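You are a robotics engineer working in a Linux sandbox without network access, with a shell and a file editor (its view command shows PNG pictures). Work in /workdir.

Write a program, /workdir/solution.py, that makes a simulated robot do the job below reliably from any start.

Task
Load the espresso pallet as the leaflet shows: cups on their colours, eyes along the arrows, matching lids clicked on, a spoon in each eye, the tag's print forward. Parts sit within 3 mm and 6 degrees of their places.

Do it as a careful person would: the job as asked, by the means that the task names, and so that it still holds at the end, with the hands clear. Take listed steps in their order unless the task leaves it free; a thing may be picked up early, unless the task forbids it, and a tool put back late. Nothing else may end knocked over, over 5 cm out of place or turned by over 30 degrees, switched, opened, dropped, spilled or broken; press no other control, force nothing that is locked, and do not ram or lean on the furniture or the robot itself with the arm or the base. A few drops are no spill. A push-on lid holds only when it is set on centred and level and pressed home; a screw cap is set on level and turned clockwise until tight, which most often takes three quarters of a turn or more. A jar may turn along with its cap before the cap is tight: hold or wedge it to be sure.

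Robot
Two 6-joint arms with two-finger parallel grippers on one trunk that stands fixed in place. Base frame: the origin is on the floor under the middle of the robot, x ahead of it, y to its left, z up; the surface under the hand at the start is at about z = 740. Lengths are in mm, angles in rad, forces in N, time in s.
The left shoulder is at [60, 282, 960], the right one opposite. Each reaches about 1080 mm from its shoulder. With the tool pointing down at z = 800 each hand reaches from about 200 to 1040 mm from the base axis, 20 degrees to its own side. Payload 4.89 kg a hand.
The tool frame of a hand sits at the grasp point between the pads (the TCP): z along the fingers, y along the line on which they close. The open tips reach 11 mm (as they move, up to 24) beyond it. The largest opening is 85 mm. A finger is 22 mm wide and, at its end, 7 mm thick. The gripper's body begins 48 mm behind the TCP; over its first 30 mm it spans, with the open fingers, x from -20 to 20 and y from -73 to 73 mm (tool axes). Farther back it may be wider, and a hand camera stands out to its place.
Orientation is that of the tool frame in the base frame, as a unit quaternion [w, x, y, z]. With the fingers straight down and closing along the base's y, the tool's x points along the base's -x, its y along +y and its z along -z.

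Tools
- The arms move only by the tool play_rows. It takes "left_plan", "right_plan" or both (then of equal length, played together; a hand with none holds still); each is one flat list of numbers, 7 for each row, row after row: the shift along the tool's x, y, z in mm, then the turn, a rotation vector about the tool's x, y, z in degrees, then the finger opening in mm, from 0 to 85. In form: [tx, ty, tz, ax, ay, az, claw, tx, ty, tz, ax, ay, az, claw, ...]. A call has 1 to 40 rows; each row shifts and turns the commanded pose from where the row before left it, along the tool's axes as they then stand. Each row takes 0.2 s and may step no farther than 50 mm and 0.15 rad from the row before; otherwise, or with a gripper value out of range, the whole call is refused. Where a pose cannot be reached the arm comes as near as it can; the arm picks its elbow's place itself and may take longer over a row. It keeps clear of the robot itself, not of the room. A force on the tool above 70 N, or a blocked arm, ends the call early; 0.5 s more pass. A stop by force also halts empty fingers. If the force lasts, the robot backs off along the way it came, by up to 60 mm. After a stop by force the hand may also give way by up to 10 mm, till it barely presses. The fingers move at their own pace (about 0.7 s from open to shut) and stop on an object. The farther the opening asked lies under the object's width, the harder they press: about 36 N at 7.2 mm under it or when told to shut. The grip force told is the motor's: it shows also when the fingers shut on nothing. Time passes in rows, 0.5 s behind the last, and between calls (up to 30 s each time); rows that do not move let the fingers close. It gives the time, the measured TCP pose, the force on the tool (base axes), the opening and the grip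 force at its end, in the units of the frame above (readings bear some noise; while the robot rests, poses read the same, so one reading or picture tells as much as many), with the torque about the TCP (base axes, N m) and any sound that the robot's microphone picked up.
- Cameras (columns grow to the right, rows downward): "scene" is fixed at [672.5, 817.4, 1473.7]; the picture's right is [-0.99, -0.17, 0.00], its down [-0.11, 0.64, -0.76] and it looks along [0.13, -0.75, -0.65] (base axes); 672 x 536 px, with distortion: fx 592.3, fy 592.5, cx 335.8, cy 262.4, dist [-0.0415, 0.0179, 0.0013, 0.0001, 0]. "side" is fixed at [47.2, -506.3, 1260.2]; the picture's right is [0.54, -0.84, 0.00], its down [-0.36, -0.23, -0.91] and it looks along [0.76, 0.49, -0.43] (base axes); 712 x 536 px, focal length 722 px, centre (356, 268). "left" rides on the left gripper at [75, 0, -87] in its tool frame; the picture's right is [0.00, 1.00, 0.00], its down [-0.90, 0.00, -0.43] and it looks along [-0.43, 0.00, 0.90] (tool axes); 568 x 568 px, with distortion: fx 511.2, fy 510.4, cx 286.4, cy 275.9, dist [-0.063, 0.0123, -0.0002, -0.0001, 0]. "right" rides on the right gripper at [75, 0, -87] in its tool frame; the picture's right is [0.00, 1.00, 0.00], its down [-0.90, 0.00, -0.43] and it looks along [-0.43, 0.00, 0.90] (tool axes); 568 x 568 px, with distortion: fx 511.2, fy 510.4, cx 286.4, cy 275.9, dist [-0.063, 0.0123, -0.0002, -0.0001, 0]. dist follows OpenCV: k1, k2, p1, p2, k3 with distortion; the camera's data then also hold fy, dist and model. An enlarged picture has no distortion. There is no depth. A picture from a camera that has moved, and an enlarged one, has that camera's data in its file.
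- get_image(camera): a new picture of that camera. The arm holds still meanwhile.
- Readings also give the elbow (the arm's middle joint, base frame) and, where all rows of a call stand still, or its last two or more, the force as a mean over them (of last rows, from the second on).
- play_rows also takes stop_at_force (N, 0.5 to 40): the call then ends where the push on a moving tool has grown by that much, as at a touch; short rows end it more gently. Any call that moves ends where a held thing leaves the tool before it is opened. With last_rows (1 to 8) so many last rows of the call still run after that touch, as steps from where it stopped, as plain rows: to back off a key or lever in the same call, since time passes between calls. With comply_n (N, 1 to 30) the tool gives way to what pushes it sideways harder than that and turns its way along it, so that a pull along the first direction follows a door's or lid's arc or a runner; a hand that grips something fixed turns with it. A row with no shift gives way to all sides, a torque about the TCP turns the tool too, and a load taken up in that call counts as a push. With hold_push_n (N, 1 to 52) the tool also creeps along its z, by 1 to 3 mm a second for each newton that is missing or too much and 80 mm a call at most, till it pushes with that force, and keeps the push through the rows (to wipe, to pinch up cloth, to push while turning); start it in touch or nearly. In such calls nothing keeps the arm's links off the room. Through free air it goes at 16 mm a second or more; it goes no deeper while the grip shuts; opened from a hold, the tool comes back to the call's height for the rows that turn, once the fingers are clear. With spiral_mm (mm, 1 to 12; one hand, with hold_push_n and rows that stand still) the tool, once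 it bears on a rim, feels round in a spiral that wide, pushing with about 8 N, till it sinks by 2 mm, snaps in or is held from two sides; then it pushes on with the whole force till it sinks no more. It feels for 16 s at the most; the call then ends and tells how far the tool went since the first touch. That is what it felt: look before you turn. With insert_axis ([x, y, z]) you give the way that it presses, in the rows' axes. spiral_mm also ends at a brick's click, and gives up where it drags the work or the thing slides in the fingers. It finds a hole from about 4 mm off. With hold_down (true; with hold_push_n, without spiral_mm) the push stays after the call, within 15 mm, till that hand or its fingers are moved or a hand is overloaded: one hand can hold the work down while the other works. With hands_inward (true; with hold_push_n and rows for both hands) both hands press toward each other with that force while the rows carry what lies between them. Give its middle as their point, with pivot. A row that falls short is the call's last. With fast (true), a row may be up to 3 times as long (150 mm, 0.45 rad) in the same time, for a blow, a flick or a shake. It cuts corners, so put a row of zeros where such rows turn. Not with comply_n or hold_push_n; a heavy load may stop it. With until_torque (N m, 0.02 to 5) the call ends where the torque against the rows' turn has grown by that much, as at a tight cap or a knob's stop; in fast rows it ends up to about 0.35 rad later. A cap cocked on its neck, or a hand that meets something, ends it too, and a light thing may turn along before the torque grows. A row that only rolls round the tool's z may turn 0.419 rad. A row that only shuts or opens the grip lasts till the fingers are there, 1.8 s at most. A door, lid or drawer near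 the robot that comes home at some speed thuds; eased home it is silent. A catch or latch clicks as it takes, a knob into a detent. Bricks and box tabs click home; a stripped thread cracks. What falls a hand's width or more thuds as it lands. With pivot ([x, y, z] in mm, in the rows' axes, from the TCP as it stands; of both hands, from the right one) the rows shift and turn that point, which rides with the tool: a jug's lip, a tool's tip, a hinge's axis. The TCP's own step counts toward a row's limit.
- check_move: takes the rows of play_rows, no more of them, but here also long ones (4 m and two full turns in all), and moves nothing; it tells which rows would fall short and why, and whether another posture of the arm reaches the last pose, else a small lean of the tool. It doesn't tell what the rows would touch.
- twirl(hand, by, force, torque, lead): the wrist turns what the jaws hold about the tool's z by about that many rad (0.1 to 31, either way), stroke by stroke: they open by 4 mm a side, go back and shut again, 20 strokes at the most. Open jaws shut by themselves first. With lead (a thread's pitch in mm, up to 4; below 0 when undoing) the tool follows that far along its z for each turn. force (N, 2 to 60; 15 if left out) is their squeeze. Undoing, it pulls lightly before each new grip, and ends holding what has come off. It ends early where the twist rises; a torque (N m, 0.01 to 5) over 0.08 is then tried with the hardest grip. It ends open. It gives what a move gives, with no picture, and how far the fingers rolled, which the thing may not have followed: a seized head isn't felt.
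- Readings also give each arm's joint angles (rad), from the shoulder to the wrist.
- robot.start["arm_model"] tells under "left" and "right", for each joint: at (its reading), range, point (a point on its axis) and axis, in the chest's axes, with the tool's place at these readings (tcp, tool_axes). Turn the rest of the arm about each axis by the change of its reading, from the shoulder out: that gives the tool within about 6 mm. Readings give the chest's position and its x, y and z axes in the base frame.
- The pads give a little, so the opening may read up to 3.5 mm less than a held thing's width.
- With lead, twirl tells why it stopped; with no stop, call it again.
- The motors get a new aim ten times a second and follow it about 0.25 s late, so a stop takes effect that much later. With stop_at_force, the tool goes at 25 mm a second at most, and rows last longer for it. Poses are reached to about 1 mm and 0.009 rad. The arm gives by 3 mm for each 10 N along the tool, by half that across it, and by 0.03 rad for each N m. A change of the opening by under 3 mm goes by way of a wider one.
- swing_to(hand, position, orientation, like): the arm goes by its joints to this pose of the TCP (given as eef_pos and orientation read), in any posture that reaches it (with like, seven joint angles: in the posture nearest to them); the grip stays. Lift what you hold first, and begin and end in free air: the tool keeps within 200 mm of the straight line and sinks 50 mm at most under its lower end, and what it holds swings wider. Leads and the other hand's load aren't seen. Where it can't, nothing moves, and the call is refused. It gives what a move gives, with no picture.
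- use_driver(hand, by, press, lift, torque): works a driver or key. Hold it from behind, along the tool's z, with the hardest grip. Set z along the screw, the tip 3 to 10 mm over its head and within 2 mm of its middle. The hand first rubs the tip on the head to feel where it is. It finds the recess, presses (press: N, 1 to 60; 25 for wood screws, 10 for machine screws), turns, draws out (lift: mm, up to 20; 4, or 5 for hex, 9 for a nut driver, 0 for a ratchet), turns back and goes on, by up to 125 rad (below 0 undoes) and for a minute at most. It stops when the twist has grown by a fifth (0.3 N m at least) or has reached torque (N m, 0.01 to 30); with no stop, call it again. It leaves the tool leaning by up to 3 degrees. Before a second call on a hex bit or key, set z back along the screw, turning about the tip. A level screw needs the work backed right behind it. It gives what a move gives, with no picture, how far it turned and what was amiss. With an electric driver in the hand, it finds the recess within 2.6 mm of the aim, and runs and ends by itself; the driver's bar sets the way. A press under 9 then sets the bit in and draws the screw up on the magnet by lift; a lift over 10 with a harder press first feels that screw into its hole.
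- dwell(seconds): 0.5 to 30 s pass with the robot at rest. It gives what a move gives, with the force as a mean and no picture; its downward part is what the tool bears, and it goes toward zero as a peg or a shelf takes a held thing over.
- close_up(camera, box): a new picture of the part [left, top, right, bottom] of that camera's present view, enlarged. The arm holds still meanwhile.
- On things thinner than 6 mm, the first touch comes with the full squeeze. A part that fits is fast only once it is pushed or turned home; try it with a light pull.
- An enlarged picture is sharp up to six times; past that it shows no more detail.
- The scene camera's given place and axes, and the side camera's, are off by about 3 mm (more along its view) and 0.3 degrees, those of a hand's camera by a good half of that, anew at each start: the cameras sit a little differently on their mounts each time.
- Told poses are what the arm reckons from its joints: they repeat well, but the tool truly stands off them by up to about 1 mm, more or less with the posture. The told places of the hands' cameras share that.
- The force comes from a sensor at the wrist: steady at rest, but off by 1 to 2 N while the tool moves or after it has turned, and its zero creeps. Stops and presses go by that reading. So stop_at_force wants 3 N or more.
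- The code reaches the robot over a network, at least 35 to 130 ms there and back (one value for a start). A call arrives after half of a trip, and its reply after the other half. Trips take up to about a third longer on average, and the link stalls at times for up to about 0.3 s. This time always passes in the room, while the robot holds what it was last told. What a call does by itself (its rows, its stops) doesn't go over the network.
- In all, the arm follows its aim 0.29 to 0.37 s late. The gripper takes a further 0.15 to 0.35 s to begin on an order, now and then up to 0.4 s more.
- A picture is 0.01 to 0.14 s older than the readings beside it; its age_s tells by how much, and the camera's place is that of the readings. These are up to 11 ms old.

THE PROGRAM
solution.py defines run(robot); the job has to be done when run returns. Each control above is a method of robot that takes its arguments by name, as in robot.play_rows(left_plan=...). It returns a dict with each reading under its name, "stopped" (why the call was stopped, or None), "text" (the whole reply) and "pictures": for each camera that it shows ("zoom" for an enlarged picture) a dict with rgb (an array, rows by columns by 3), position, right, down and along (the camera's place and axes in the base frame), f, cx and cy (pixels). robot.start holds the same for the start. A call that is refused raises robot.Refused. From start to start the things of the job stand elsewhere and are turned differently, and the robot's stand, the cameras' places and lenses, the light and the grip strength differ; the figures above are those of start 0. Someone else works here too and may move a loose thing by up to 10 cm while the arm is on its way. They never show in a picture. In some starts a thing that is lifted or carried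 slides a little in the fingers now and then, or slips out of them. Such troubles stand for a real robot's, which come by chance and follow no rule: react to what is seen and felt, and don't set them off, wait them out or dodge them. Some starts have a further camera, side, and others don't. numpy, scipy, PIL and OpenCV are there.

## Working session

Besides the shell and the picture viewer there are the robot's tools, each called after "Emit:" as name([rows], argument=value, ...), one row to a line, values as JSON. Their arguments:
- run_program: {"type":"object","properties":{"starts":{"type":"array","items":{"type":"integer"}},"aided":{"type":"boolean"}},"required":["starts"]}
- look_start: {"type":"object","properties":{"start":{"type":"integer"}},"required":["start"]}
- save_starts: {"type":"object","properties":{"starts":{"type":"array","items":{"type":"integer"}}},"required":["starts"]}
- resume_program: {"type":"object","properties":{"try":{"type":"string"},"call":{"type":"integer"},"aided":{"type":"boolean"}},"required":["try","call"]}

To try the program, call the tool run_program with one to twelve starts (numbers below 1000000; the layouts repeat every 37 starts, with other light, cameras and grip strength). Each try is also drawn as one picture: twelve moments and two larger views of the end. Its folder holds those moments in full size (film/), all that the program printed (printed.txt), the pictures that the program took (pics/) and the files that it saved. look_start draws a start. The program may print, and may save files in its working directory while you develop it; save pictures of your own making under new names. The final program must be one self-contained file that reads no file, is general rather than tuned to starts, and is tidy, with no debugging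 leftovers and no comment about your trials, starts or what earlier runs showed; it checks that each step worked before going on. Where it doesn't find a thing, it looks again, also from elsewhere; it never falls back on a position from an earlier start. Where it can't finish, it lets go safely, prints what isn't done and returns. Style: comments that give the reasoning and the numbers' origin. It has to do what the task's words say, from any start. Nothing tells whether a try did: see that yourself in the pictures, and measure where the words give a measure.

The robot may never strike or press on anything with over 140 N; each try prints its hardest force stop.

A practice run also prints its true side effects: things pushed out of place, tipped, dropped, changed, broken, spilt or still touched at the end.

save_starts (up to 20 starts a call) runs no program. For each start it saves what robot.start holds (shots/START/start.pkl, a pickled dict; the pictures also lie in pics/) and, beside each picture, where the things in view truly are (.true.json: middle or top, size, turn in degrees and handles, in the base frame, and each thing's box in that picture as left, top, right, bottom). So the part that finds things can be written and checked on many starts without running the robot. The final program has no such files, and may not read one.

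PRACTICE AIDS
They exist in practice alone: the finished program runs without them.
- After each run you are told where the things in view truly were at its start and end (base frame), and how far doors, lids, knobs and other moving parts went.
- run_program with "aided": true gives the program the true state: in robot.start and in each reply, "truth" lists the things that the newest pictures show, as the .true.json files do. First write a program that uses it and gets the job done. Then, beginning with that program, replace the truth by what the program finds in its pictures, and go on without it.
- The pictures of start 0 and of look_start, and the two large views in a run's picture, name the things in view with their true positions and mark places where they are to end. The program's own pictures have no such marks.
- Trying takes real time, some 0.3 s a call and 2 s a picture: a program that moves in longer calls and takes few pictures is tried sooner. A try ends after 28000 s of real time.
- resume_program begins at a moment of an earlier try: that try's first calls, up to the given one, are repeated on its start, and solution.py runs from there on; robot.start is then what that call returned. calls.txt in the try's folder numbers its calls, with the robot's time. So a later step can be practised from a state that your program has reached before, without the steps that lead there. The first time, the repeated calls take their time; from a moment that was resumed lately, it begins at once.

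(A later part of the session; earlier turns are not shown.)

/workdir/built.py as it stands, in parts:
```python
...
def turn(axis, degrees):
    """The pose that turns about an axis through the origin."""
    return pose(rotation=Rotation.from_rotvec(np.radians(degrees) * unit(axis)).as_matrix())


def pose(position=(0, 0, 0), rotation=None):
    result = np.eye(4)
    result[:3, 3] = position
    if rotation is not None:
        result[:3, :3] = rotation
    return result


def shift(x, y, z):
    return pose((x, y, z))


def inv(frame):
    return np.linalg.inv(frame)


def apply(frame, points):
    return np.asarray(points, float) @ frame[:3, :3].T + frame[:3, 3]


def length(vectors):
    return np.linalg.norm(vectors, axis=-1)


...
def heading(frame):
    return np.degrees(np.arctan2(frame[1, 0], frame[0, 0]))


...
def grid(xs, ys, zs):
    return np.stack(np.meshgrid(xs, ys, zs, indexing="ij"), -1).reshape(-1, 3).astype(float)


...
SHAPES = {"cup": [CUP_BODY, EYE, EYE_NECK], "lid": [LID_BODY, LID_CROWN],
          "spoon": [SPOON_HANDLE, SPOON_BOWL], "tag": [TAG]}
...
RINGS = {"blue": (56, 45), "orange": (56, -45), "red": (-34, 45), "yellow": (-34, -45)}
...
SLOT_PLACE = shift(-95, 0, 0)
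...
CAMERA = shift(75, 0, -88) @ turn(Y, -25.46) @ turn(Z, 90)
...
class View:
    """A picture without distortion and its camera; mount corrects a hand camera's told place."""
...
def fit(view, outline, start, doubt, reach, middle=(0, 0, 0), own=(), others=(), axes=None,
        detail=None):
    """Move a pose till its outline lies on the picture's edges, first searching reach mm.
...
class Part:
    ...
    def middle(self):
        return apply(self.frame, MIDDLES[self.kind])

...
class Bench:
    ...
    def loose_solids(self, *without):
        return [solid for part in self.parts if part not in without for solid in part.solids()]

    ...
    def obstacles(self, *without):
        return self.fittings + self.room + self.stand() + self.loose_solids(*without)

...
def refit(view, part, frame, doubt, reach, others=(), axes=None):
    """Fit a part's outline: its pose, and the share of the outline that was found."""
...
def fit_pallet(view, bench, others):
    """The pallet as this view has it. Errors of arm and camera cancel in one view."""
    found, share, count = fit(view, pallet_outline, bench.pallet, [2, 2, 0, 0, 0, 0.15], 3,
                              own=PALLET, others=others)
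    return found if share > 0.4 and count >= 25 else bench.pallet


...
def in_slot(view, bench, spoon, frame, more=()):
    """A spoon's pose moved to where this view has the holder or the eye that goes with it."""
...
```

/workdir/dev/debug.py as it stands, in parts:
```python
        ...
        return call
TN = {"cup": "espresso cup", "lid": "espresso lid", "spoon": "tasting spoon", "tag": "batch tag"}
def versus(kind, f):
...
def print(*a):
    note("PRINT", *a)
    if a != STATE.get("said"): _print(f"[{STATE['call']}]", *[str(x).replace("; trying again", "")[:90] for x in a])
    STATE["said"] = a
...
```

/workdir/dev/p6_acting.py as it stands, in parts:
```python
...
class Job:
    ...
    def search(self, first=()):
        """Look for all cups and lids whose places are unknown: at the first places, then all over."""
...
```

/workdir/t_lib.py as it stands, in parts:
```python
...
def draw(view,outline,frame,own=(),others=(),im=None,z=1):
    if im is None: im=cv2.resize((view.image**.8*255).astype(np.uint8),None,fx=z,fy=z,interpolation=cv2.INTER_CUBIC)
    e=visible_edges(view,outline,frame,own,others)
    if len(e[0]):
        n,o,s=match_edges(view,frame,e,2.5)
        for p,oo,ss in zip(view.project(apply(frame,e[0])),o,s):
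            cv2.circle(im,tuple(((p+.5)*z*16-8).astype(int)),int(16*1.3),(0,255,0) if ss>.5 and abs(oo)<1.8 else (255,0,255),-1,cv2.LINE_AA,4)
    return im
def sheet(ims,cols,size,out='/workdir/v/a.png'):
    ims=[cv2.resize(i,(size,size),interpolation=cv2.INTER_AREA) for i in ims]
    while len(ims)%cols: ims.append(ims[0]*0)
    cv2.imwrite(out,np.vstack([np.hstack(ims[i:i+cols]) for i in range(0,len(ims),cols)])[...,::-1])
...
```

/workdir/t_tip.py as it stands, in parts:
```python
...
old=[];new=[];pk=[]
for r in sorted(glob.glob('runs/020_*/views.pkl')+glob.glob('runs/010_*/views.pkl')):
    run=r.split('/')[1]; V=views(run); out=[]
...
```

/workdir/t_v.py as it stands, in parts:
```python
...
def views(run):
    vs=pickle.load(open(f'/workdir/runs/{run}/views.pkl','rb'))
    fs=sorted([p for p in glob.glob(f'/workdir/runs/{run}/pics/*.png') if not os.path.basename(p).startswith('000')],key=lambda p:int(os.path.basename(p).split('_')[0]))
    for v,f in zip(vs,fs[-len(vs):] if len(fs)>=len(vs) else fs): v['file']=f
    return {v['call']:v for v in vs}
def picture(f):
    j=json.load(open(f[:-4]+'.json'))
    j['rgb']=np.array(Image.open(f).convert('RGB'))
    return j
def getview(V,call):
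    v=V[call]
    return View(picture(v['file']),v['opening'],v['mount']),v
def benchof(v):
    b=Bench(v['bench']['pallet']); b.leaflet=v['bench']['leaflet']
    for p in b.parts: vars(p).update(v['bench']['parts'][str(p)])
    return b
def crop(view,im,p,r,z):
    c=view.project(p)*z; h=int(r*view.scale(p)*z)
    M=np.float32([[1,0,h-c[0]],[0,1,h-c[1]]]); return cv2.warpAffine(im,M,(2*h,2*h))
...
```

View /workdir/runs/021_start102/film.png

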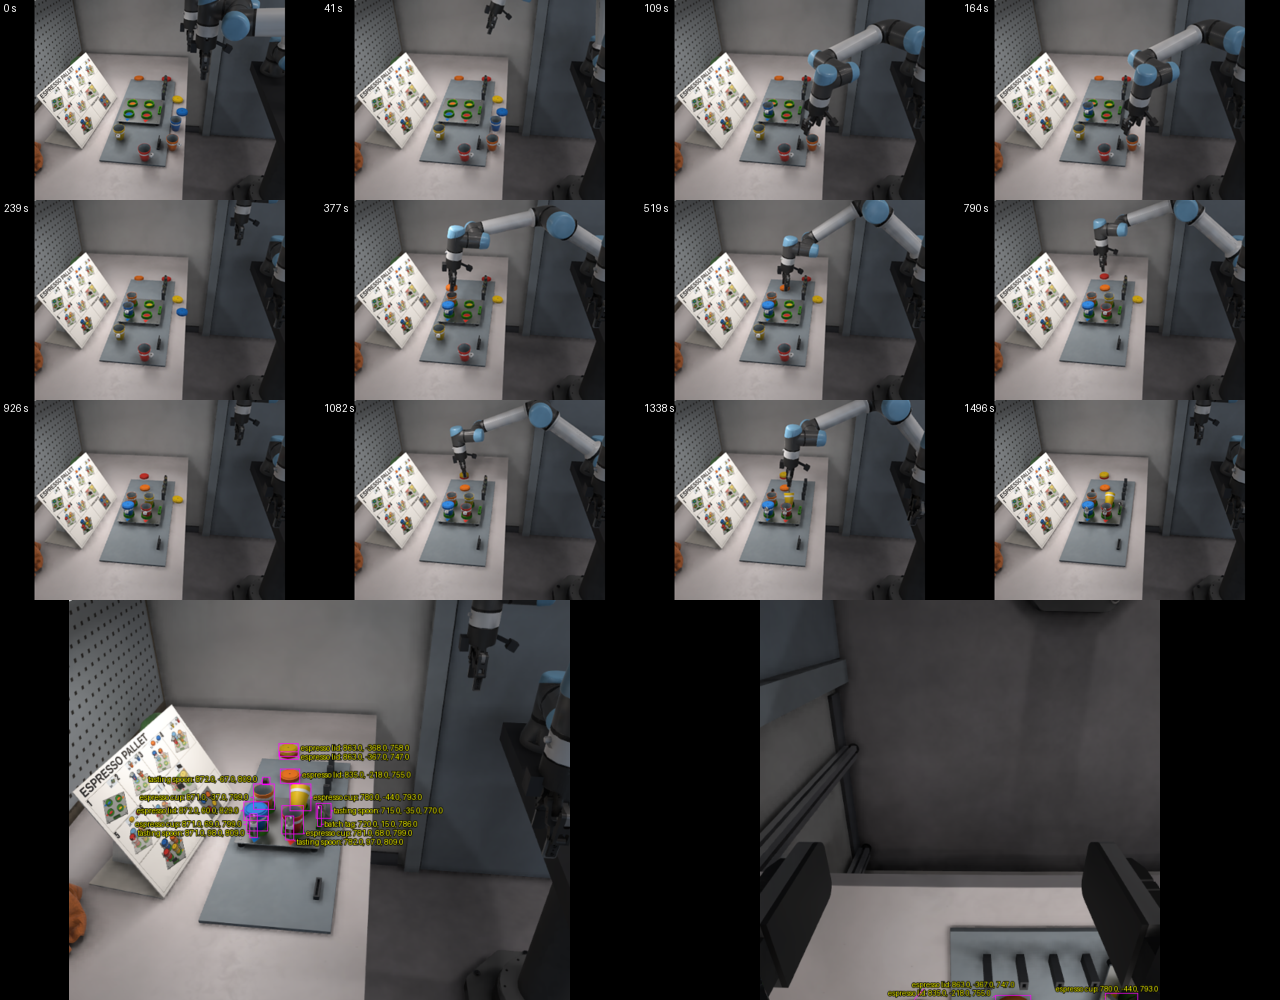

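```bash
cd /workdir && grep -h mounts runs/02[01]_*/log.txt | cut -c1-150; for r in 021_start93 021_start103; do echo $r; grep -A40 'LOAD tag' runs/$r/log.txt | sed -E 's/ +/ /g' | cut -c1-170; done
```

```text
[  0   0.0] mounts [array([0.5, 1.5, 0.7]), array([ 0.3, -0.3, -4.8])]
[  0   0.0] mounts [array([1.2, 2. , 2.8]), array([-0.6, -0.4, -1. ])]
[  0   0.0] mounts [array([-0.4,  0.9, -1. ]), array([ 1.6,  0.6, -2.7])]
[  0   0.0] mounts [array([ 1.1,  0.2, -0.8]), array([-0.9,  0.2,  2.1])]
[  0   0.0] mounts [array([-0. ,  1.8,  0.2]), array([ 0.2, -1.2, -3.1])]
[  0   0.0] mounts [array([ 0.9, -0.4,  3.6]), array([0.1, 1.7, 0.2])]
[  0   0.0] mounts [array([-0.3, -1.2, -0.7]), array([0.5, 0.8, 0.2])]
[  0   0.0] mounts [array([ 1.5,  1.3, -3. ]), array([0.9, 0.4, 0.1])]
[  0   0.0] mounts [array([ 0.3,  2.5, -0.3]), array([1.6, 1.9, 2.5])]
[  0   0.0] mounts [array([ 2.1, -1.7,  2.1]), array([-1.2,  0.5, -2.3])]
[  0   0.0] mounts [array([-0.5,  0.7,  2.9]), array([1.5, 1. , 1.3])]
[  0   0.0] mounts [array([-0.6,  1.7, -2.8]), array([-0.9, -0.3,  0.5])]
[  0   0.0] mounts [array([ 1.7,  0.5, -2. ]), array([-0.3,  1. , -0.2])]
[  0   0.0] mounts [array([ 0.3,  1.3, -0.9]), array([-0.3, -0.7,  0.8])]
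[  0   0.0] mounts [array([-0.2, -0.2,  2. ]), array([-0.2,  1.4, -3.3])]
[  0   0.0] mounts [array([ 0. ,  1.6, -2.4]), array([0.3, 1.9, 0.5])]
[  0   0.0] mounts [array([ 0.6, -0.5,  1.3]), array([-0.7,  0.2, -0.7])]
[  0   0.0] mounts [array([-0.5, -0.9,  0.1]), array([ 0.1,  1.2, -1.5])]
[  0   0.0] mounts [array([-1.1,  0.3, -2.9]), array([ 0.3, -1.4, -4.1])]
[  0   0.0] mounts [array([ 0.9, -0.4,  3.6]), array([0.1, 1.7, 0.2])]
[  0   0.0] mounts [array([ 1.5,  1.3, -3. ]), array([0.9, 0.4, 0.1])]
[  0   0.0] mounts [array([ 0.3,  2.5, -0.3]), array([1.6, 1.9, 2.5])]
[  0   0.0] mounts [array([-0.2, -1. ,  0.6]), array([ 0.8,  2.1, -1.3])]
[  0   0.0] mounts [array([-0.8,  0.5,  2.8]), array([-0.9, -0.2, -2.9])]
021_start93
[274 491.0] LOAD tag
[274 491.0] PLAN tag left final [720.4 15.5 768. ] h0.2 T0.0 lean 0/0 cost 0.0
[275 496.0] play r 19 claw 70.0 -> [ 326.9 -303.1 1038.6] Tq [ 6. -5. -1.] w 70.8 F [-0.5 -0.4 0.1] 
[276 500.9] play l 19 claw 66.0 -> [699.2 235.1 838.8] Tq [2. 0. 0.] w 66.8 F [ 0.1 -0.1 0. ] 
[277 500.9] track tag True [700.6 235.3 748. ] h0.2 T0.4 share 0.86 | err [ 0.7 0.4 -0. ] yaw 0.2 trueT 0 misfit 
[278 501.9] play l 1 claw 66.0 -> [700.6 235.8 825. ] Tq [-7. -2. -1.] w 66.8 F [-0.1 0.4 -0.3] 
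[279 504.8] play l 11 claw 66.0 {'stop_at_force': 6} -> [701.2 235.3 785.2] Tq [ 3. -4. 2.] w 66.8 F [-0.3 -0.1 0. ] 
[279 504.8] lowered: off [ 0.4 -0.1 0.1] lag before [-0.7 -0. -0.4]
[280 506.9] play l 1 claw 0.0 -> [701.1 235.3 785.2] Tq [2. 3. 2.] w 50.0 F [0.3 0. 0.3] 
[281 508.2] play l 3 claw 0.0 -> [700.8 235.4 838.9] Tq [ 1. -4. 0.] w 50.0 F [-0.3 0.1 -0.4] 
[282 510.9] play l 10 claw 0.0 -> [720.2 14.7 848.6] Tq [0. 2. 0.] w 50.0 F [ 0.2 0.1 -0.4] 
[283 510.9] hold tag moved [ 0.4 -0. -0.4] [ 0.1 0.1 -0.4] share 0.93 | err [ 0.7 -0.1 0.1] yaw -0.2 trueT 1
[283 510.9] goal tag shift [ 0.2 -0.3 0. ] turn 0.0 
[284 512.1] play l 2 claw 0.0 -> [720.7 15.7 840.5] Tq [5. 7. 1.] w 50.0 F [ 0.6 -0.3 -0.2] 
[285 512.1] hold tag moved [ 0.1 0.1 -0.2] [ 0. -0. -0.] share 1.00 | err [ 1.2 -0.1 0.1] yaw 0.3 trueT 1
[285 512.1] goal tag shift [ 0.5 -0.3 0. ] turn 0.1 
[286 513.4] play l 2 claw 0.0 -> [721.8 15.2 816.9] Tq [ 7. -1. 0.] w 50.0 F [ 0. -0.3 -0.1] 
[287 514.3] play l 1 claw 0.0 -> [721.7 15.1 818.1] Tq [3. 8. 1.] w 50.0 F [ 0.6 -0.1 -0.1] 
[288 515.1] play l 1 claw 0.0 -> [720.9 15.5 817.1] Tq [3. 0. 1.] w 50.0 F [ 0. 0. -0.3] 
[289 517.5] play l 8 claw 0.0 {'stop_at_force': 7} -> [721.4 14.4 808.9] Tq [0. 5. 1.] w 50.0 F [0.3 0.2 0.3] 
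[289 517.5] lowered: off [ 0. -0.7 -0.4] lag before [-0. -0. -0.4]
[290 518.5] play l 2 claw 0.0 {'stop_at_force': 11} -> [721.5 15.4 805.2] Tq [-3. 3. -2.] w 50.0 F [0.7 0. 0.7] 
[290 518.5] lowered: off [0.1 0.3 0.7] lag before [ 0.1 -0.8 -0.8]
[291 519.8] play l 1 claw 66.0 -> [721.5 15.4 805.1] Tq [ 0. -3. -1.] w 66.0 F [-0.2 -0.1 -0.4] 
[292 521.3] play l 4 claw 66.0 -> [720.9 15.5 858.4] Tq [ 1. -1. -2.] w 66.0 F [ 0. -0.1 -0.5] 
[293 522.6] play l 1 claw 70.0 -> [720.9 15.4 858.5] Tq [-1. -4. -2.] w 70.0 F [-0.2 -0.1 -0.6] 
[294 522.6] track tag True [718.6 15.7 768.3] h-0.0 T0.9 share 0.78 | err [0.8 0.9 0.3] yaw -0.0 trueT 8 misfit [1.6 0.9]
[294 522.6] INSPECT tag [1.8 0.9] ok
[295 526.7] play l 14 claw 85.0 -> [756.5 143.6 943.3] Tq [-23. 29. -22.] w 84.8 F [2.3 1.9 0.4] 
[296 526.7] review blue lid 1.00
[296 526.7] review orange lid 0.86
[296 526.7] review red lid 1.00
[296 526.7] review yellow lid 0.96
[296 526.7] review blue spoon 0.97
[296 526.7] review red spoon 0.94
[296 526.7] review orange spoon 0.72
[296 526.7] review yellow spoon 0.72
[296 526.7] review tag 0.57
[297 531.4] play l 18 claw 85.0 -> [ 299.2 348.5 1038.8] Tq [ 1. -3. -1.] w 84.8 F [-0.4 -0.1 0.2] 
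[298 532.5] play r 2 claw 70.0 -> [ 326.6 -302.7 1038.4] Tq [ 3. -1. -1.] w 70.8 F [-0.2 -0.3 -0.3] 
021_start103
[233 417.5] LOAD tag
[233 417.5] PLAN tag left final [771.3 -34.7 768. ] h0.0 T0.0 lean 0/0 cost 0.0
[234 422.7] play r 20 claw 70.0 -> [ 330.3 -304.1 1039.5] Tq [ 3. -1. -1.] w 70.7 F [-0.1 -0.2 -0.3] 
[235 427.6] play l 21 claw 66.0 -> [750.9 184.5 838.7] Tq [-17. -2. -3.] w 65.9 F [-0.2 1.1 -0.8] 
[236 427.6] track tag True [750.7 185.5 748. ] h-0.1 T0.3 share 0.86 | err [0.7 0.5 0. ] yaw -0.1 trueT 0 misfit 
[237 428.6] play l 1 claw 66.0 -> [750.5 185.5 825.3] Tq [-13. 4. -5.] w 65.9 F [ 0.2 0.7 -1.5] 
[238 431.4] play l 11 claw 66.0 {'stop_at_force': 6} -> [751.1 186.2 784.7] Tq [ 6. -4. 1.] w 65.9 F [-0.3 -0.3 0.2] 
[238 431.4] lowered: off [ 0.3 0.7 -0.4] lag before [-0.7 -0.8 -0.2]
[239 433.2] play l 1 claw 0.0 -> [751.1 186.1 784.7] Tq [ 1. -4. 0.] w 49.9 F [-0.3 0. 0.2] 
[240 434.5] play l 3 claw 0.0 -> [751.3 185.9 839.1] Tq [ 7. -1. 0.] w 49.9 F [ 0. -0.4 -0.4] 
[241 437.2] play l 10 claw 0.0 -> [770.5 -35.9 848.7] Tq [ -6. -15. 1.] w 49.9 F [-1.1 0.4 0.6] 
[242 437.2] hold tag moved [ 0.3 -0.1 -1.1] [ 0.5 -0.2 -0.3] share 1.00 | err [ 0.2 -0. 0.9] yaw 0.5 trueT 1
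[242 437.2] goal tag shift [-0.3 -0. 0. ] turn 0.0 
[243 438.4] play l 2 claw 0.0 -> [771.1 -33.7 839.8] Tq [-5. 3. 0.] w 49.9 F [ 0.2 0.4 -0.4] 
[244 438.4] hold tag moved [ 0. 0.1 -0.1] [0.2 0. 0.2] share 1.00 | err [ 0.6 -0.4 0.4] yaw 0.6 trueT 0
[244 438.4] goal tag shift [-0.3 -0.3 0. ] turn 0.1 
[245 439.6] play l 2 claw 0.0 -> [771. -35.3 816.5] Tq [-5. -2. 1.] w 49.9 F [-0.1 0.4 0.8] 
[246 440.4] play l 1 claw 0.0 -> [771.1 -35.3 816.5] Tq [-4. -5. 0.] w 49.9 F [-0.3 0.3 0.6] 
[247 441.3] play l 1 claw 0.0 -> [771.9 -35.1 816.3] Tq [ 4. -6. 0.] w 49.9 F [-0.5 -0.2 0.3] 
[248 443.5] play l 8 claw 0.0 {'stop_at_force': 7} -> [771.7 -35.1 808.9] Tq [ 2. -9. 2.] w 49.9 F [-0.6 -0.1 0.4] 
[248 443.5] lowered: off [0.3 0. 0.3] lag before [-1.3 -0.4 -0.9]
[249 444.6] play l 2 claw 0.0 {'stop_at_force': 11} -> [771.4 -35.1 804.3] Tq [ 5. 15. 0.] w 49.9 F [0.8 0. 1.7] 
[249 444.6] lowered: off [-0. 0. 0.5] lag before [-1. -0.3 -0.7]
[250 445.8] play l 1 claw 66.0 -> [771.2 -35.1 804.1] Tq [ 3. 12. -3.] w 65.9 F [ 1. -0.3 0. ] 
[251 447.3] play l 4 claw 66.0 -> [771.3 -35.2 858.2] Tq [ 2. 6. -1.] w 65.9 F [ 0.6 -0.1 0.2] 
[252 448.5] play l 1 claw 70.0 -> [771.3 -35.3 858.3] Tq [2. 2. 0.] w 70.1 F [ 0.3 -0.1 0.2] 
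[253 448.5] track tag True [768.8 -34.6 768.2] h0.0 T0.5 share 0.76 | err [1. 0.5 0.2] yaw 0.0 trueT 8 misfit [2.4 0.5]
[253 448.5] INSPECT tag [1.8 0.5] ok
[254 452.6] play l 14 claw 85.0 -> [808.8 93.9 943.5] Tq [24. 29. -2.] w 84.8 F [ 1.9 -0.9 2.4] 
[255 452.6] review blue lid 0.95
[255 452.6] review orange lid 0.83
[255 452.6] review red lid 0.98
[255 452.6] review yellow lid 0.95
[255 452.6] review blue spoon 0.96
[255 452.6] review red spoon 0.89
[255 452.6] review orange spoon 0.72
[255 452.6] review yellow spoon 0.72
[255 452.6] review tag 0.54
[256 457.8] play l 21 claw 85.0 -> [ 299.1 349.5 1039.9] Tq [ 1. -2. -2.] w 84.8 F [-0.1 0. 0.4] 
[257 458.9] play r 2 claw 70.0 -> [ 330.8 -304. 1039.5] Tq [-1. 4. 0.] w 70.7 F [ 0.3 0. -0.3] 
```

View /workdir/runs/021_start102/pics/000_right.png

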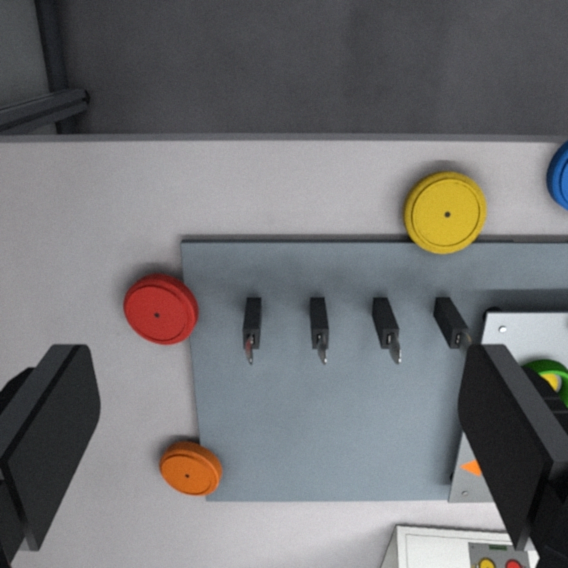

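```bash
cd /workdir && cat > t_mnt.py <<'E'
from t_v import *
run='021_start102'
V=views(run)
pics=[f'/workdir/runs/{run}/pics/000_right.png']+[v['file'] for c,v in V.items() if v['hand']=='right' and v['opening']>84 and not v['zoom']][:7]
ims=[]
for f in pics:
    view=View(picture(f)); bias=shift(-0.9,0.1,0.3)
    found,share,n=fit(view,tips_outline,view.tool@bias,[3,3,3,0,0,0],5)
    print(os.path.basename(f),share,n,(inv(CAMERA)@bias@inv(found)@view.told)[:3,3])
    im=draw(view,tips_outline,found,z=3)
    ims.append(np.hstack([im[900:1400,0:500],im[900:1400,1204:1704]]))
cv2.imwrite('v/a.png',np.vstack(ims[:3])[...,::-1])
E
export OMP_NUM_THREADS=1 OPENBLAS_NUM_THREADS=1; python t_mnt.py
```

```text
000_right.png 0.5483871102333069 62 [-0.23  1.39 -3.3 ]
021_right.png 0.4782561659812927 62 [-0.21  1.34 -3.23]
024_right.png 0.5483871102333069 62 [-0.26  1.39 -3.2 ]
027_right.png 0.5322580933570862 62 [-0.63  1.49 -2.37]
071_right.png 0.4516128897666931 62 [-0.61  1.45 -2.3 ]
073_right.png 0.5483871102333069 62 [-0.25  1.38 -3.25]
076_right.png 0.5806451439857483 62 [-0.62  1.51 -2.39]
114_right.png 0.5806451439857483 62 [-0.26  1.42 -3.06]
```

View /workdir/v/a.png

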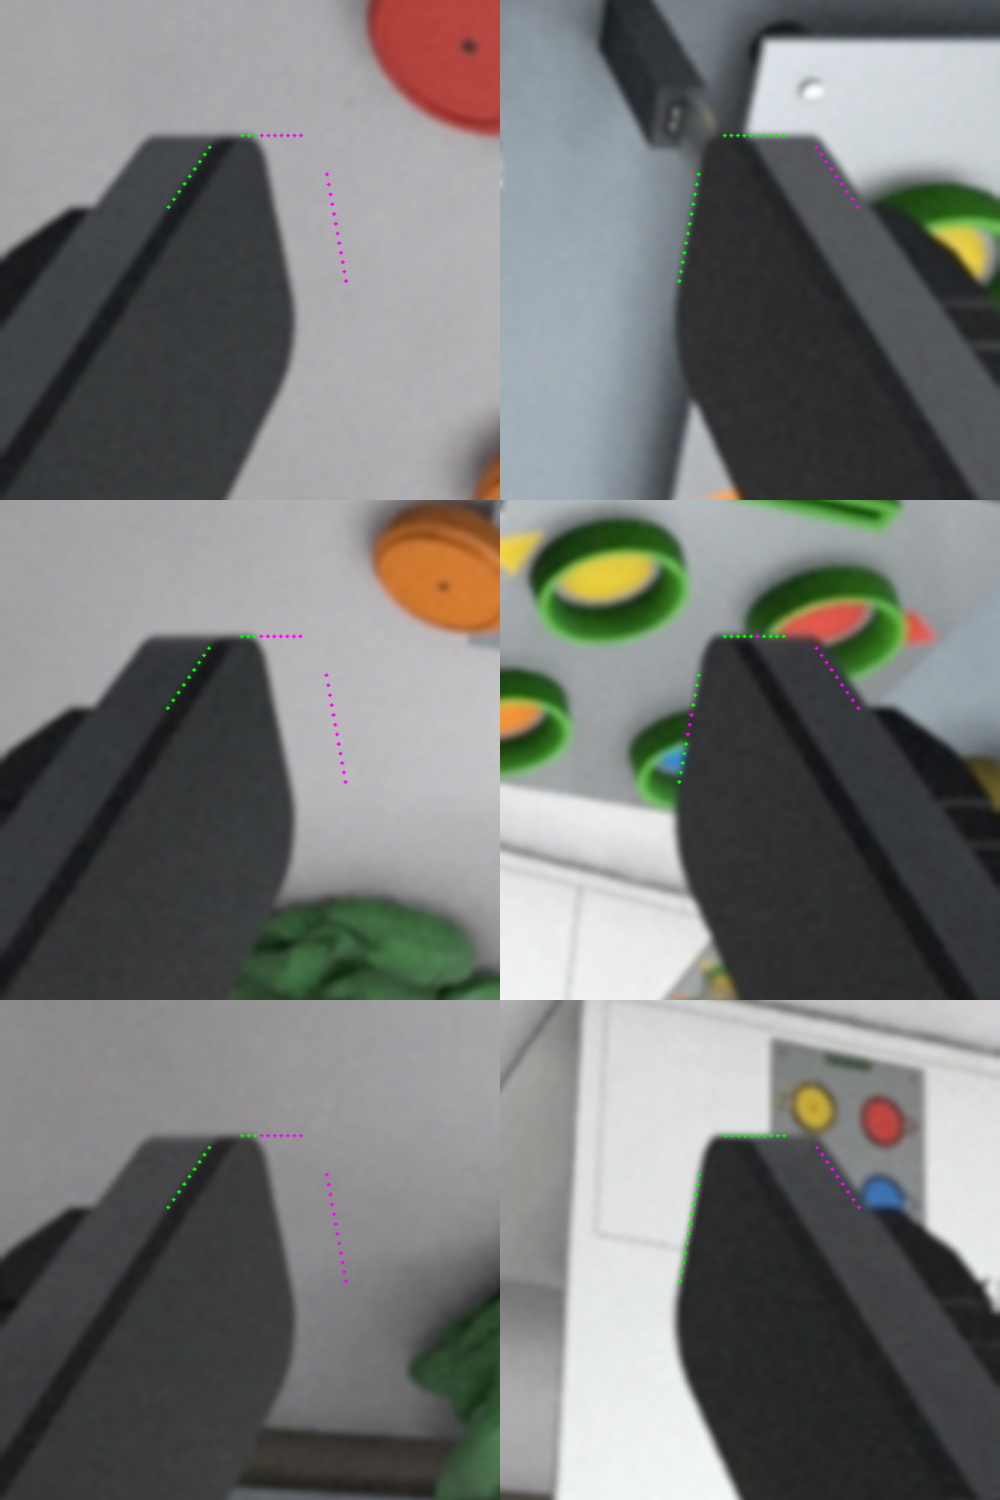

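```bash
cd /workdir && cat > t_mnt.py <<'E'
from t_v import *
import time
fs=sorted(glob.glob('runs/*/pics/000_left.png')+glob.glob('runs/*/pics/000_right.png')+glob.glob('shots/*/pics/*_left.png')+glob.glob('shots/*/pics/*_right.png'))
seen=set(); res=[]
for f in fs:
    p=picture(f); key=hash(p['rgb'][::7,::7].tobytes())
    name=f.split('/')[1].split('start')[-1]+f[-9:-4]
    if name in seen or f.split('/')[1][:3] in ('011','012','013','014','015','016','017','018','019'): continue
    seen.add(name)
    view=View(p); bias=shift(-0.9,0.1,0.3)
    out=[]
    for o in grid([0],[0,-3,3],[0,-5,5]):
        start=view.told@pose(o)@inv(CAMERA)@bias
        found,share,n=fit(view,tips_outline,start,[5,5,5,0,0,0],5)
        out.append((share,(inv(CAMERA)@bias@inv(found)@view.told)[:3,3]))
    b=max(out,key=lambda o:o[0])
    res.append((name,out[0][0],b[0],b[1],length(b[1]-out[0][1])))
res.sort(key=lambda r:r[1])
for r in res[:14]: print(r[0],'%.2f %.2f'%r[1:3],r[3],'%.1f'%r[4])
M=np.array([r[3] for r in res]); print(len(M),M.mean(0),M.std(0),np.abs(M).max(0))
E
export OMP_NUM_THREADS=1 OPENBLAS_NUM_THREADS=1; time python t_mnt.py
```

```text
14right 0.50 0.76 [-2.93  1.75  1.45] 7.2
102right 0.55 0.96 [2.01 2.3  3.11] 6.9
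21right 0.58 0.83 [-0.01  2.26  3.98] 6.7
103_left 0.65 0.65 [ 0.04  1.6  -2.41] 0.0
15_left 0.68 0.68 [-0.67  1.03 -0.8 ] 0.0
10_left 0.70 0.70 [ 0.87  0.92 -0.1 ] 0.0
33_left 0.70 0.70 [ 0.29 -0.27  2.09] 0.0
19right 0.73 0.73 [-0.93 -0.42 -0.7 ] 0.0
107_left 0.74 0.74 [-1.14  0.26 -2.91] 0.0
89_left 0.75 0.75 [-0.28 -1.17 -0.7 ] 0.0
11right 0.76 0.76 [-1.83 -1.65  1.16] 0.0
27right 0.76 0.76 [-0.74 -0.14 -0.68] 0.0
6_left 0.77 0.77 [ 0.79  0.49 -0.6 ] 0.0
7_left 0.77 0.77 [-0.13 -0.74 -0.74] 0.0
136 [ 0.08  0.17 -0.12] [1.03 1.13 1.98] [2.93 2.75 4.86]
real	0m18.080s
user	0m14.456s
sys	0m0.458s
```

```bash
cd /workdir && cat > t_tag.py <<'E'
from t_v import *
import re
for r in sorted(glob.glob('runs/010_*/views.pkl')+glob.glob('runs/02*/views.pkl')):
    run=r.split('/')[1]; V=views(run); L=open(f'runs/{run}/log.txt').read().split('\n')
    for i,l in enumerate(L):
        if 'INSPECT tag' in l:
            c=int(l[1:].split()[0]); view,v=getview(V,c); b=benchof(v)
            t=[t for t in v['truth'] if t['name']=='batch tag'][0]
            others=b.obstacles(b.tag); seen=fit_pallet(view,b,b.loose_solids())
            res=[]
            for lean in (0,-6,6):
                f,s,n=fit(view,tag_outline,seen@SLOT_PLACE@shift(0,0,5)@turn(Y,lean)@shift(0,0,-5),[0.3,1,0.3,0.5,5,1.5],3,(0,0,5),SHAPES['tag'][:1],others)
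                res.append('%.1f(%.2f)'%(np.degrees(np.arcsin(f[0,2])),s))
            low=[x for x in L[i-8:i] if 'lowered' in x][-1]; j=L.index(low)
            g=[x for x in L[:i] if 'hold tag' in x][-1]; gl=[x for x in L[:i] if 'goal tag' in x][-1]
            P=np.round(b.pallet[0,3]/5)*5
            e=float(re.search(r'err \[ *([-0-9.]+)',g).group(1)); sh=float(re.search(r'shift \[ *([-0-9.]+)',gl).group(1)); off=float(re.search(r'off \[ *([-0-9.]+)',low).group(1))
            print(run,c,v['hand'][0],'cam%+.0f'%view.tool[0,0],'true',t['centre'][0]-P+95,t['tilt'],res,'x in slot %.1f'%(b.pallet[0,3]-P+sh-e+off),re.sub(' +',' ',L[j-1].split('F')[-1])[:20])
E
export OMP_NUM_THREADS=1 OPENBLAS_NUM_THREADS=1; time python t_tag.py
```

```text
010_start37 279 l cam-1 true 1.0 5 ['5.3(0.92)', '-5.2(0.64)', '5.3(0.92)'] x in slot 2.0  [-0.7 0.2 2.3] 
010_start38 274 l cam-1 true 1.0 5 ['-4.9(0.59)', '-4.9(0.59)', '5.9(0.92)'] x in slot 2.3  [0.1 0.5 1.3] 
010_start45 307 l cam-1 true 0.0 0 ['-0.2(0.90)', '-9.8(0.59)', '5.5(0.56)'] x in slot 1.4  [-1.1 0.3 3.1] 
010_start48 275 l cam-1 true 0.0 0 ['0.6(0.98)', '-9.1(0.61)', '6.2(0.57)'] x in slot 1.2  [-0.3 0.5 1.3] 
010_start54 260 l cam-1 true 0.0 0 ['0.1(0.84)', '-10.5(0.64)', '5.9(0.52)'] x in slot 0.9  [ 0.2 0.1 -0.1] 
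020_start104 269 l cam-1 true 0.0 0 ['0.2(0.88)', '-9.5(0.64)', '6.0(0.55)'] x in slot -0.0  [0.2 0.1 0. ] 
020_start78 276 l cam-1 true 0.0 0 ['0.5(0.94)', '-9.5(0.67)', '6.6(0.62)'] x in slot 0.5  [0.2 1.1 0.9] 
020_start79 340 l cam-1 true 0.0 0 ['-0.2(0.92)', '-7.2(0.40)', '5.5(0.55)'] x in slot 0.2  [0. 0.5 2.2] 
020_start83 294 l cam-1 true 0.0 0 ['-0.6(0.92)', '-7.5(0.42)', '5.0(0.55)'] x in slot -0.9  [-0.6 0.3 2.4] 
020_start84 247 l cam-1 true 0.0 0 ['0.6(0.94)', '-9.5(0.61)', '6.4(0.57)'] x in slot 0.2  [0.1 0.1 0.7] 
020_start87 274 l cam-1 true 0.0 0 ['-0.3(0.86)', '-10.1(0.59)', '5.3(0.54)'] x in slot 0.0  [-0.2 0.2 0.4] 
020_start89 317 l cam-1 true 1.0 0 ['1.1(0.94)', '-9.3(0.60)', '6.8(0.60)'] x in slot 0.2  [-1.1 -0.1 0. ] 
020_start92 286 l cam-1 true 0.0 0 ['0.9(0.93)', '-9.3(0.65)', '6.6(0.65)'] x in slot 0.2  [-0.3 0.2 0.1] 
020_start93 213 l cam-1 true 0.0 0 ['1.0(0.94)', '-8.8(0.67)', '6.8(0.56)'] x in slot 0.3  [-1.1 0.3 1.5] 
020_start94 342 l cam-1 true 0.0 0 ['1.0(0.94)', '-7.7(0.55)', '6.7(0.58)'] x in slot -0.6  [ 0.3 -0.2 0.7] 
020_start95 265 l cam-1 true 0.0 0 ['-0.1(0.92)', '-10.2(0.59)', '5.4(0.51)'] x in slot -0.5  [-0.5 -0.1 2.6] 
020_start97 269 l cam-1 true 0.0 0 ['0.0(0.94)', '-9.9(0.59)', '5.6(0.53)'] x in slot 0.3  [-0.2 0.7 -0.8] 
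021_start100 296 l cam-1 true 0.0 0 ['0.5(0.94)', '-9.5(0.69)', '6.3(0.59)'] x in slot 0.1  [-0.4 0.4 0.9] 
021_start101 272 l cam-1 true 0.0 0 ['-0.5(0.94)', '-7.5(0.43)', '5.2(0.55)'] x in slot -0.6  [ 0.3 -1.1 0.6] 
021_start102 840 l cam-1 true 0.0 0 ['1.2(0.96)', '-8.8(0.63)', '7.0(0.70)'] x in slot 0.2  [-0.3 0.2 2.9] 
021_start103 253 l cam-1 true -2.0 8 ['-2.7(0.73)', '-2.8(0.73)', '-2.6(0.73)'] x in slot 0.4  [0.8 0. 1.7] 
021_start105 259 l cam-1 true 1.0 0 ['0.9(0.96)', '-9.7(0.63)', '6.6(0.58)'] x in slot 0.5  [-0.4 0.3 2. ] 
021_start106 257 l cam-1 true 0.0 0 ['-0.1(0.94)', '-10.3(0.65)', '5.6(0.55)'] x in slot -0.6  [-0.4 -0.1 1.1] 
021_start107 276 l cam-1 true -1.0 0 ['-1.1(0.88)', '-1.2(0.88)', '4.5(0.53)'] x in slot -0.3  [0. 0.4 2.2] 
021_start87 275 l cam-1 true 0.0 0 ['-0.3(0.92)', '-10.2(0.62)', '5.2(0.55)'] x in slot -0.8  [-0.5 1.3 -0.1] 
021_start92 286 l cam-1 true 0.0 0 ['-0.3(0.90)', '-7.3(0.39)', '5.4(0.55)'] x in slot -0.2  [-0.2 0.5 -0.1] 
021_start93 294 l cam-1 true -2.0 8 ['-2.2(0.75)', '-7.7(0.92)', '-7.5(0.92)'] x in slot -0.2  [0.7 0. 0.7] 
021_start98 278 l cam-1 true 0.0 0 ['1.4(0.96)', '-9.3(0.61)', '6.9(0.57)'] x in slot 0.2  [0.4 0.9 1.9] 
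021_start99 291 l cam-1 true 0.0 0 ['0.9(0.98)', '-9.1(0.61)', '6.8(0.60)'] x in slot 0.3  [-1.1 0.1 0. ] 
real	0m5.818s
user	0m5.540s
sys	0m0.158s
```

```bash
cd /workdir && cat > t_tag2.py <<'E'
from t_v import *
ims=[]
for run,c in (('021_start103',253),('021_start93',294),('021_start98',278),('021_start103',255),('021_start93',296),('021_start98',280)):
    V=views(run); view,v=getview(V,c); b=benchof(v)
    others=b.obstacles(b.tag); seen=fit_pallet(view,b,b.loose_solids())
    res=[]
    for lean in (0,-8,8):
        f,s,n=fit(view,tag_outline,seen@SLOT_PLACE@shift(0,0,5)@turn(Y,lean)@shift(0,0,-5),[0.3,1,0.3,0.5,2,1.5],1.5,(0,0,5),SHAPES['tag'][:1],others)
        res.append((s,f)); print(run,c,lean,'%.1f(%.2f)'%(np.degrees(np.arcsin(f[0,2])),s),n)
    f=max(res,key=lambda r:r[0])[1]
    im=draw(view,tag_outline,f,(),others,z=4)
    ims.append(crop(view,im,apply(f,(0,0,18)),40,4))
sheet(ims,3,420)
E
export OMP_NUM_THREADS=1 OPENBLAS_NUM_THREADS=1; time python t_tag2.py
```

```text
021_start103 253 0 -2.5(0.71) 51
021_start103 253 -8 -8.1(0.86) 51
021_start103 253 8 7.2(0.18) 51
021_start93 294 0 -2.1(0.69) 51
021_start93 294 -8 -7.7(0.92) 51
021_start93 294 8 7.5(0.12) 51
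021_start98 278 0 1.3(0.96) 51
021_start98 278 -8 -9.2(0.61) 51
021_start98 278 8 7.1(0.57) 51
021_start103 255 0 -3.1(0.57) 51
021_start103 255 -8 -7.2(0.66) 51
021_start103 255 8 8.5(0.25) 51
021_start93 296 0 -2.6(0.53) 51
021_start93 296 -8 -7.0(0.35) 51
021_start93 296 8 7.9(0.21) 51
021_start98 280 0 1.1(0.19) 51
021_start98 280 -8 -6.5(0.41) 51
021_start98 280 8 6.0(0.68) 51
real	0m1.710s
user	0m1.650s
sys	0m0.128s
```

View /workdir/v/a.png

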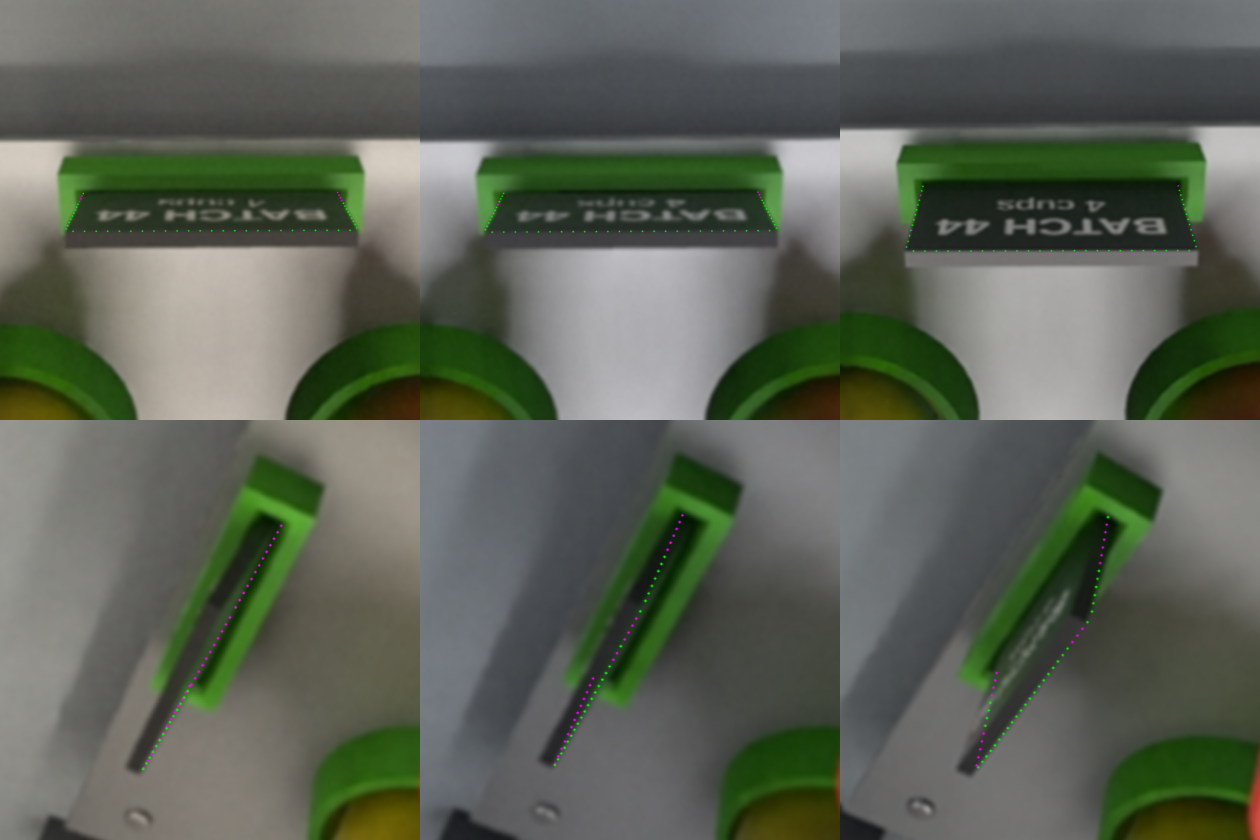

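```bash
cd /workdir && cat > t_syaw.py <<'E'
from t_v import *
import re
rows=[]
for r in sorted(glob.glob('runs/010_*/views.pkl')+glob.glob('runs/02*/views.pkl')):
    run=r.split('/')[1]; V=views(run); L=open(f'runs/{run}/log.txt').read().split('\n')
    for i,l in enumerate(L):
        if 'INSPECT' in l and 'spoon' in l and 'NOT' not in l:
            c=int(l[1:].split()[0]); view,v=getview(V,c); b=benchof(v); col=l.split('INSPECT ')[1].split()[0]
            sp=[s for s in b.spoons if s.colour==col][0]
            t=min([t for t in v['truth'] if t['name']=='tasting spoon'],key=lambda t:length(np.array(t['centre'])-sp.middle()))
            true=(t['yaw']-90*np.sign(RINGS[col][1])+90)%180-90
            others=b.obstacles(sp); f0=in_slot(view,b,sp,sp.frame); res=[]
            for y in (0,-6,6):
                f,s=refit(view,sp,f0@turn(Z,y),[0.2,0.3,0.5,0.5,0.2,4],1.5,others)
                res.append((s,(heading(f)+90)%180-90))
            rows.append((true,max(res)[1],max(res)[0],res[0][1],run,c,t['tilt']))
a=np.array([r[:4] for r in rows]); print(len(a),'true sd',a[:,0].std(),np.bincount(np.abs(a[:,0]).round().astype(int)),'err sd',(a[:,1]-a[:,0]).std(),(a[:,3]-a[:,0]).std(), 'tilts',np.bincount([int(r[6]) for r in rows]))
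for r in rows:
    if abs(r[0])>=3.5 or abs(r[1])>=4.5: print('%.0f %.1f (%.2f) %.1f'%r[:4],*r[4:])
E
export OMP_NUM_THREADS=1 OPENBLAS_NUM_THREADS=1; time python t_syaw.py
```

```text
115 true sd 1.4161904755851158 [34 47 24  8  1  1] err sd 1.6593363200320872 1.2351319973099086 tilts [115]
-1 4.7 (0.84) 0.1 010_start54 186 0
0 -4.8 (0.97) 0.5 020_start89 213 0
2 5.8 (0.81) 5.8 020_start92 197 0
-4 -3.3 (0.98) -3.3 021_start103 173 0
5 5.5 (0.94) 5.0 021_start87 214 0
real	0m34.681s
user	0m34.617s
sys	0m0.268s
```

```bash
cd /workdir && sed -i "s#glob.glob('runs/020_\*/views.pkl')+glob.glob('runs/010_\*/views.pkl')#glob.glob('runs/021_*/views.pkl')#" t_tip.py && export OMP_NUM_THREADS=1 OPENBLAS_NUM_THREADS=1; python t_tip.py; for r in runs/021_*; do echo $r $(awk '/LOAD .* spoon/{n=0} /see_eye/{n++} /INSPECT .* spoon/{printf "%d ", n}' $r/log.txt); done
```

```text
start100 196:0.6>0.6(-1.8,2.6) 204:1.7>1.7(-0.3,3.7) 216:0.5>0.5 224:0.7>0.7(-1.3,2.7) 236:-0.8>0.1 244:-0.8>-0.8(0.5,1.2) 248:-0.4>0.9(1.0,1.6) 260:0.2>1.3 268:-0.7>-0.7(0.4,0.3) 272:-0.2>-0.2(0.9,1.8)
start101 171:0.0>1.0 179:-1.0>-0.4 191:-0.3>0.8 199:-1.0>0.1 201:-0.8>0.3 205:-1.1>-0.3 217:-0.9>0.6 223:-1.2>0.3 227:-1.5>0.1 240:-0.0>0.4 248:0.0>0.0(0.3,2.0)
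start102 665:0.7>0.4 673:0.7>0.7(2.7,-1.3) 718:-1.3>-2.4 732:-1.5>-1.5(0.5,-3.5) 744:0.3>3.0(-1.7,3.0) 752:0.1>0.1(-2.5,2.1) 771:-3.5>-3.5(-5.5,-1.5) 786:-1.5>-1.5(-3.5,0.5)
start103 162:0.2>-0.3(-1.8,2.2) 169:1.2>1.2(-0.8,3.2) 181:0.9>0.6 189:0.3>0.3(-1.7,2.3) 201:0.1>-0.1dz2 209:0.1>0.1(-0.1,2.1) 221:0.6>-0.0 229:1.4>1.4(-0.6,7.3)
start105 165:0.0>0.8(-2.0,0.8) 173:-1.0>-1.0(-3.0,1.0) 185:0.8>0.7 193:0.6>0.2 205:-0.7>0.4 211:-0.7>-0.7(0.5,1.3) 223:0.7>0.8 231:1.4>1.5 235:0.7>0.7(-1.3,2.7)
start106 164:-0.5>-0.3 172:-1.1>-1.1 184:-0.6>0.3 192:-0.3>-0.3(1.7,0.6) 205:1.7>1.2 213:1.6>1.6(1.2,3.6) 225:0.7>0.6 233:0.3>-0.1
start107 184:0.2>1.0 191:-0.6>0.0 203:0.9>0.8 211:0.9>0.9 213:0.4>0.4 225:0.1>0.3 233:0.4>0.9 246:0.2>-0.1 254:-0.2>-0.2(-0.5,1.8)
start87 178:0.7>0.6 186:0.7>0.5 198:0.5>-0.7 206:0.8>1.4 210:-0.1>0.4dz-2 223:0.2>0.7 231:-0.2>-0.2(0.2,1.8) 243:-0.4>-0.3 251:-0.3>-0.3(-2.3,1.7)
start92 186:-0.0>-0.4 194:-0.7>-1.2 206:0.2>-0.2 214:-0.1>-0.4 218:0.3>0.3(2.3,-0.1) 230:0.4>-0.1 238:0.6>0.6(0.1,2.6) 251:0.5>0.6 259:0.3>0.3(0.2,2.3) 262:0.5>0.5(0.4,2.5)
start93 193:-2.0>-0.8 201:-0.8>0.3 205:-0.9>0.3 217:-0.9>0.3 225:-1.3>-0.2 229:-1.2>-1.2(0.8,-0.1) 242:0.2>0.7 250:0.2>0.2(0.9,2.2) 262:0.3>-1.0 270:0.5>0.5(-0.0,2.5)
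start98 177:0.5>0.6 185:0.5>0.5(2.5,0.6) 189:0.7>0.7(2.7,-1.3) 201:0.7>0.6 209:1.1>1.1(3.1,-0.9) 222:-0.0>-0.2dz2 230:-0.1>-1.0(-1.0,1.9) 242:-0.8>0.0 250:-0.0>-0.0(0.9,2.0) 254:-0.3>-0.3(0.5,1.7)
start99 196:-0.3>1.1dz-2 204:0.0>0.0(2.0,-2.0)dz-2 216:0.3>0.4 224:-0.3>-0.3(1.7,-0.2) 228:-0.6>-0.6 241:0.0>-1.0dz2 249:0.6>0.6(-0.5,2.6)dz2 251:1.3>1.3(0.2,3.3)dz2 263:0.2>0.9 269:-0.2>0.1
-0.02568370796438247 0.8397731823321186 [0.3  0.29 0.56] [0.85 1.25 1.37]
runs/021_start100 4 4 5 5
runs/021_start101 4 6 5 4
runs/021_start102 4 5 4
runs/021_start103 4 4 4 4
runs/021_start105 4 4 4 5
runs/021_start106 4 4 4 4
runs/021_start107 4 5 4 4
runs/021_start87 4 5 4 4
runs/021_start92 4 5 4 5
runs/021_start93 5 5 4 4
runs/021_start98 5 4 4 5
runs/021_start99 4 5 5 4
```

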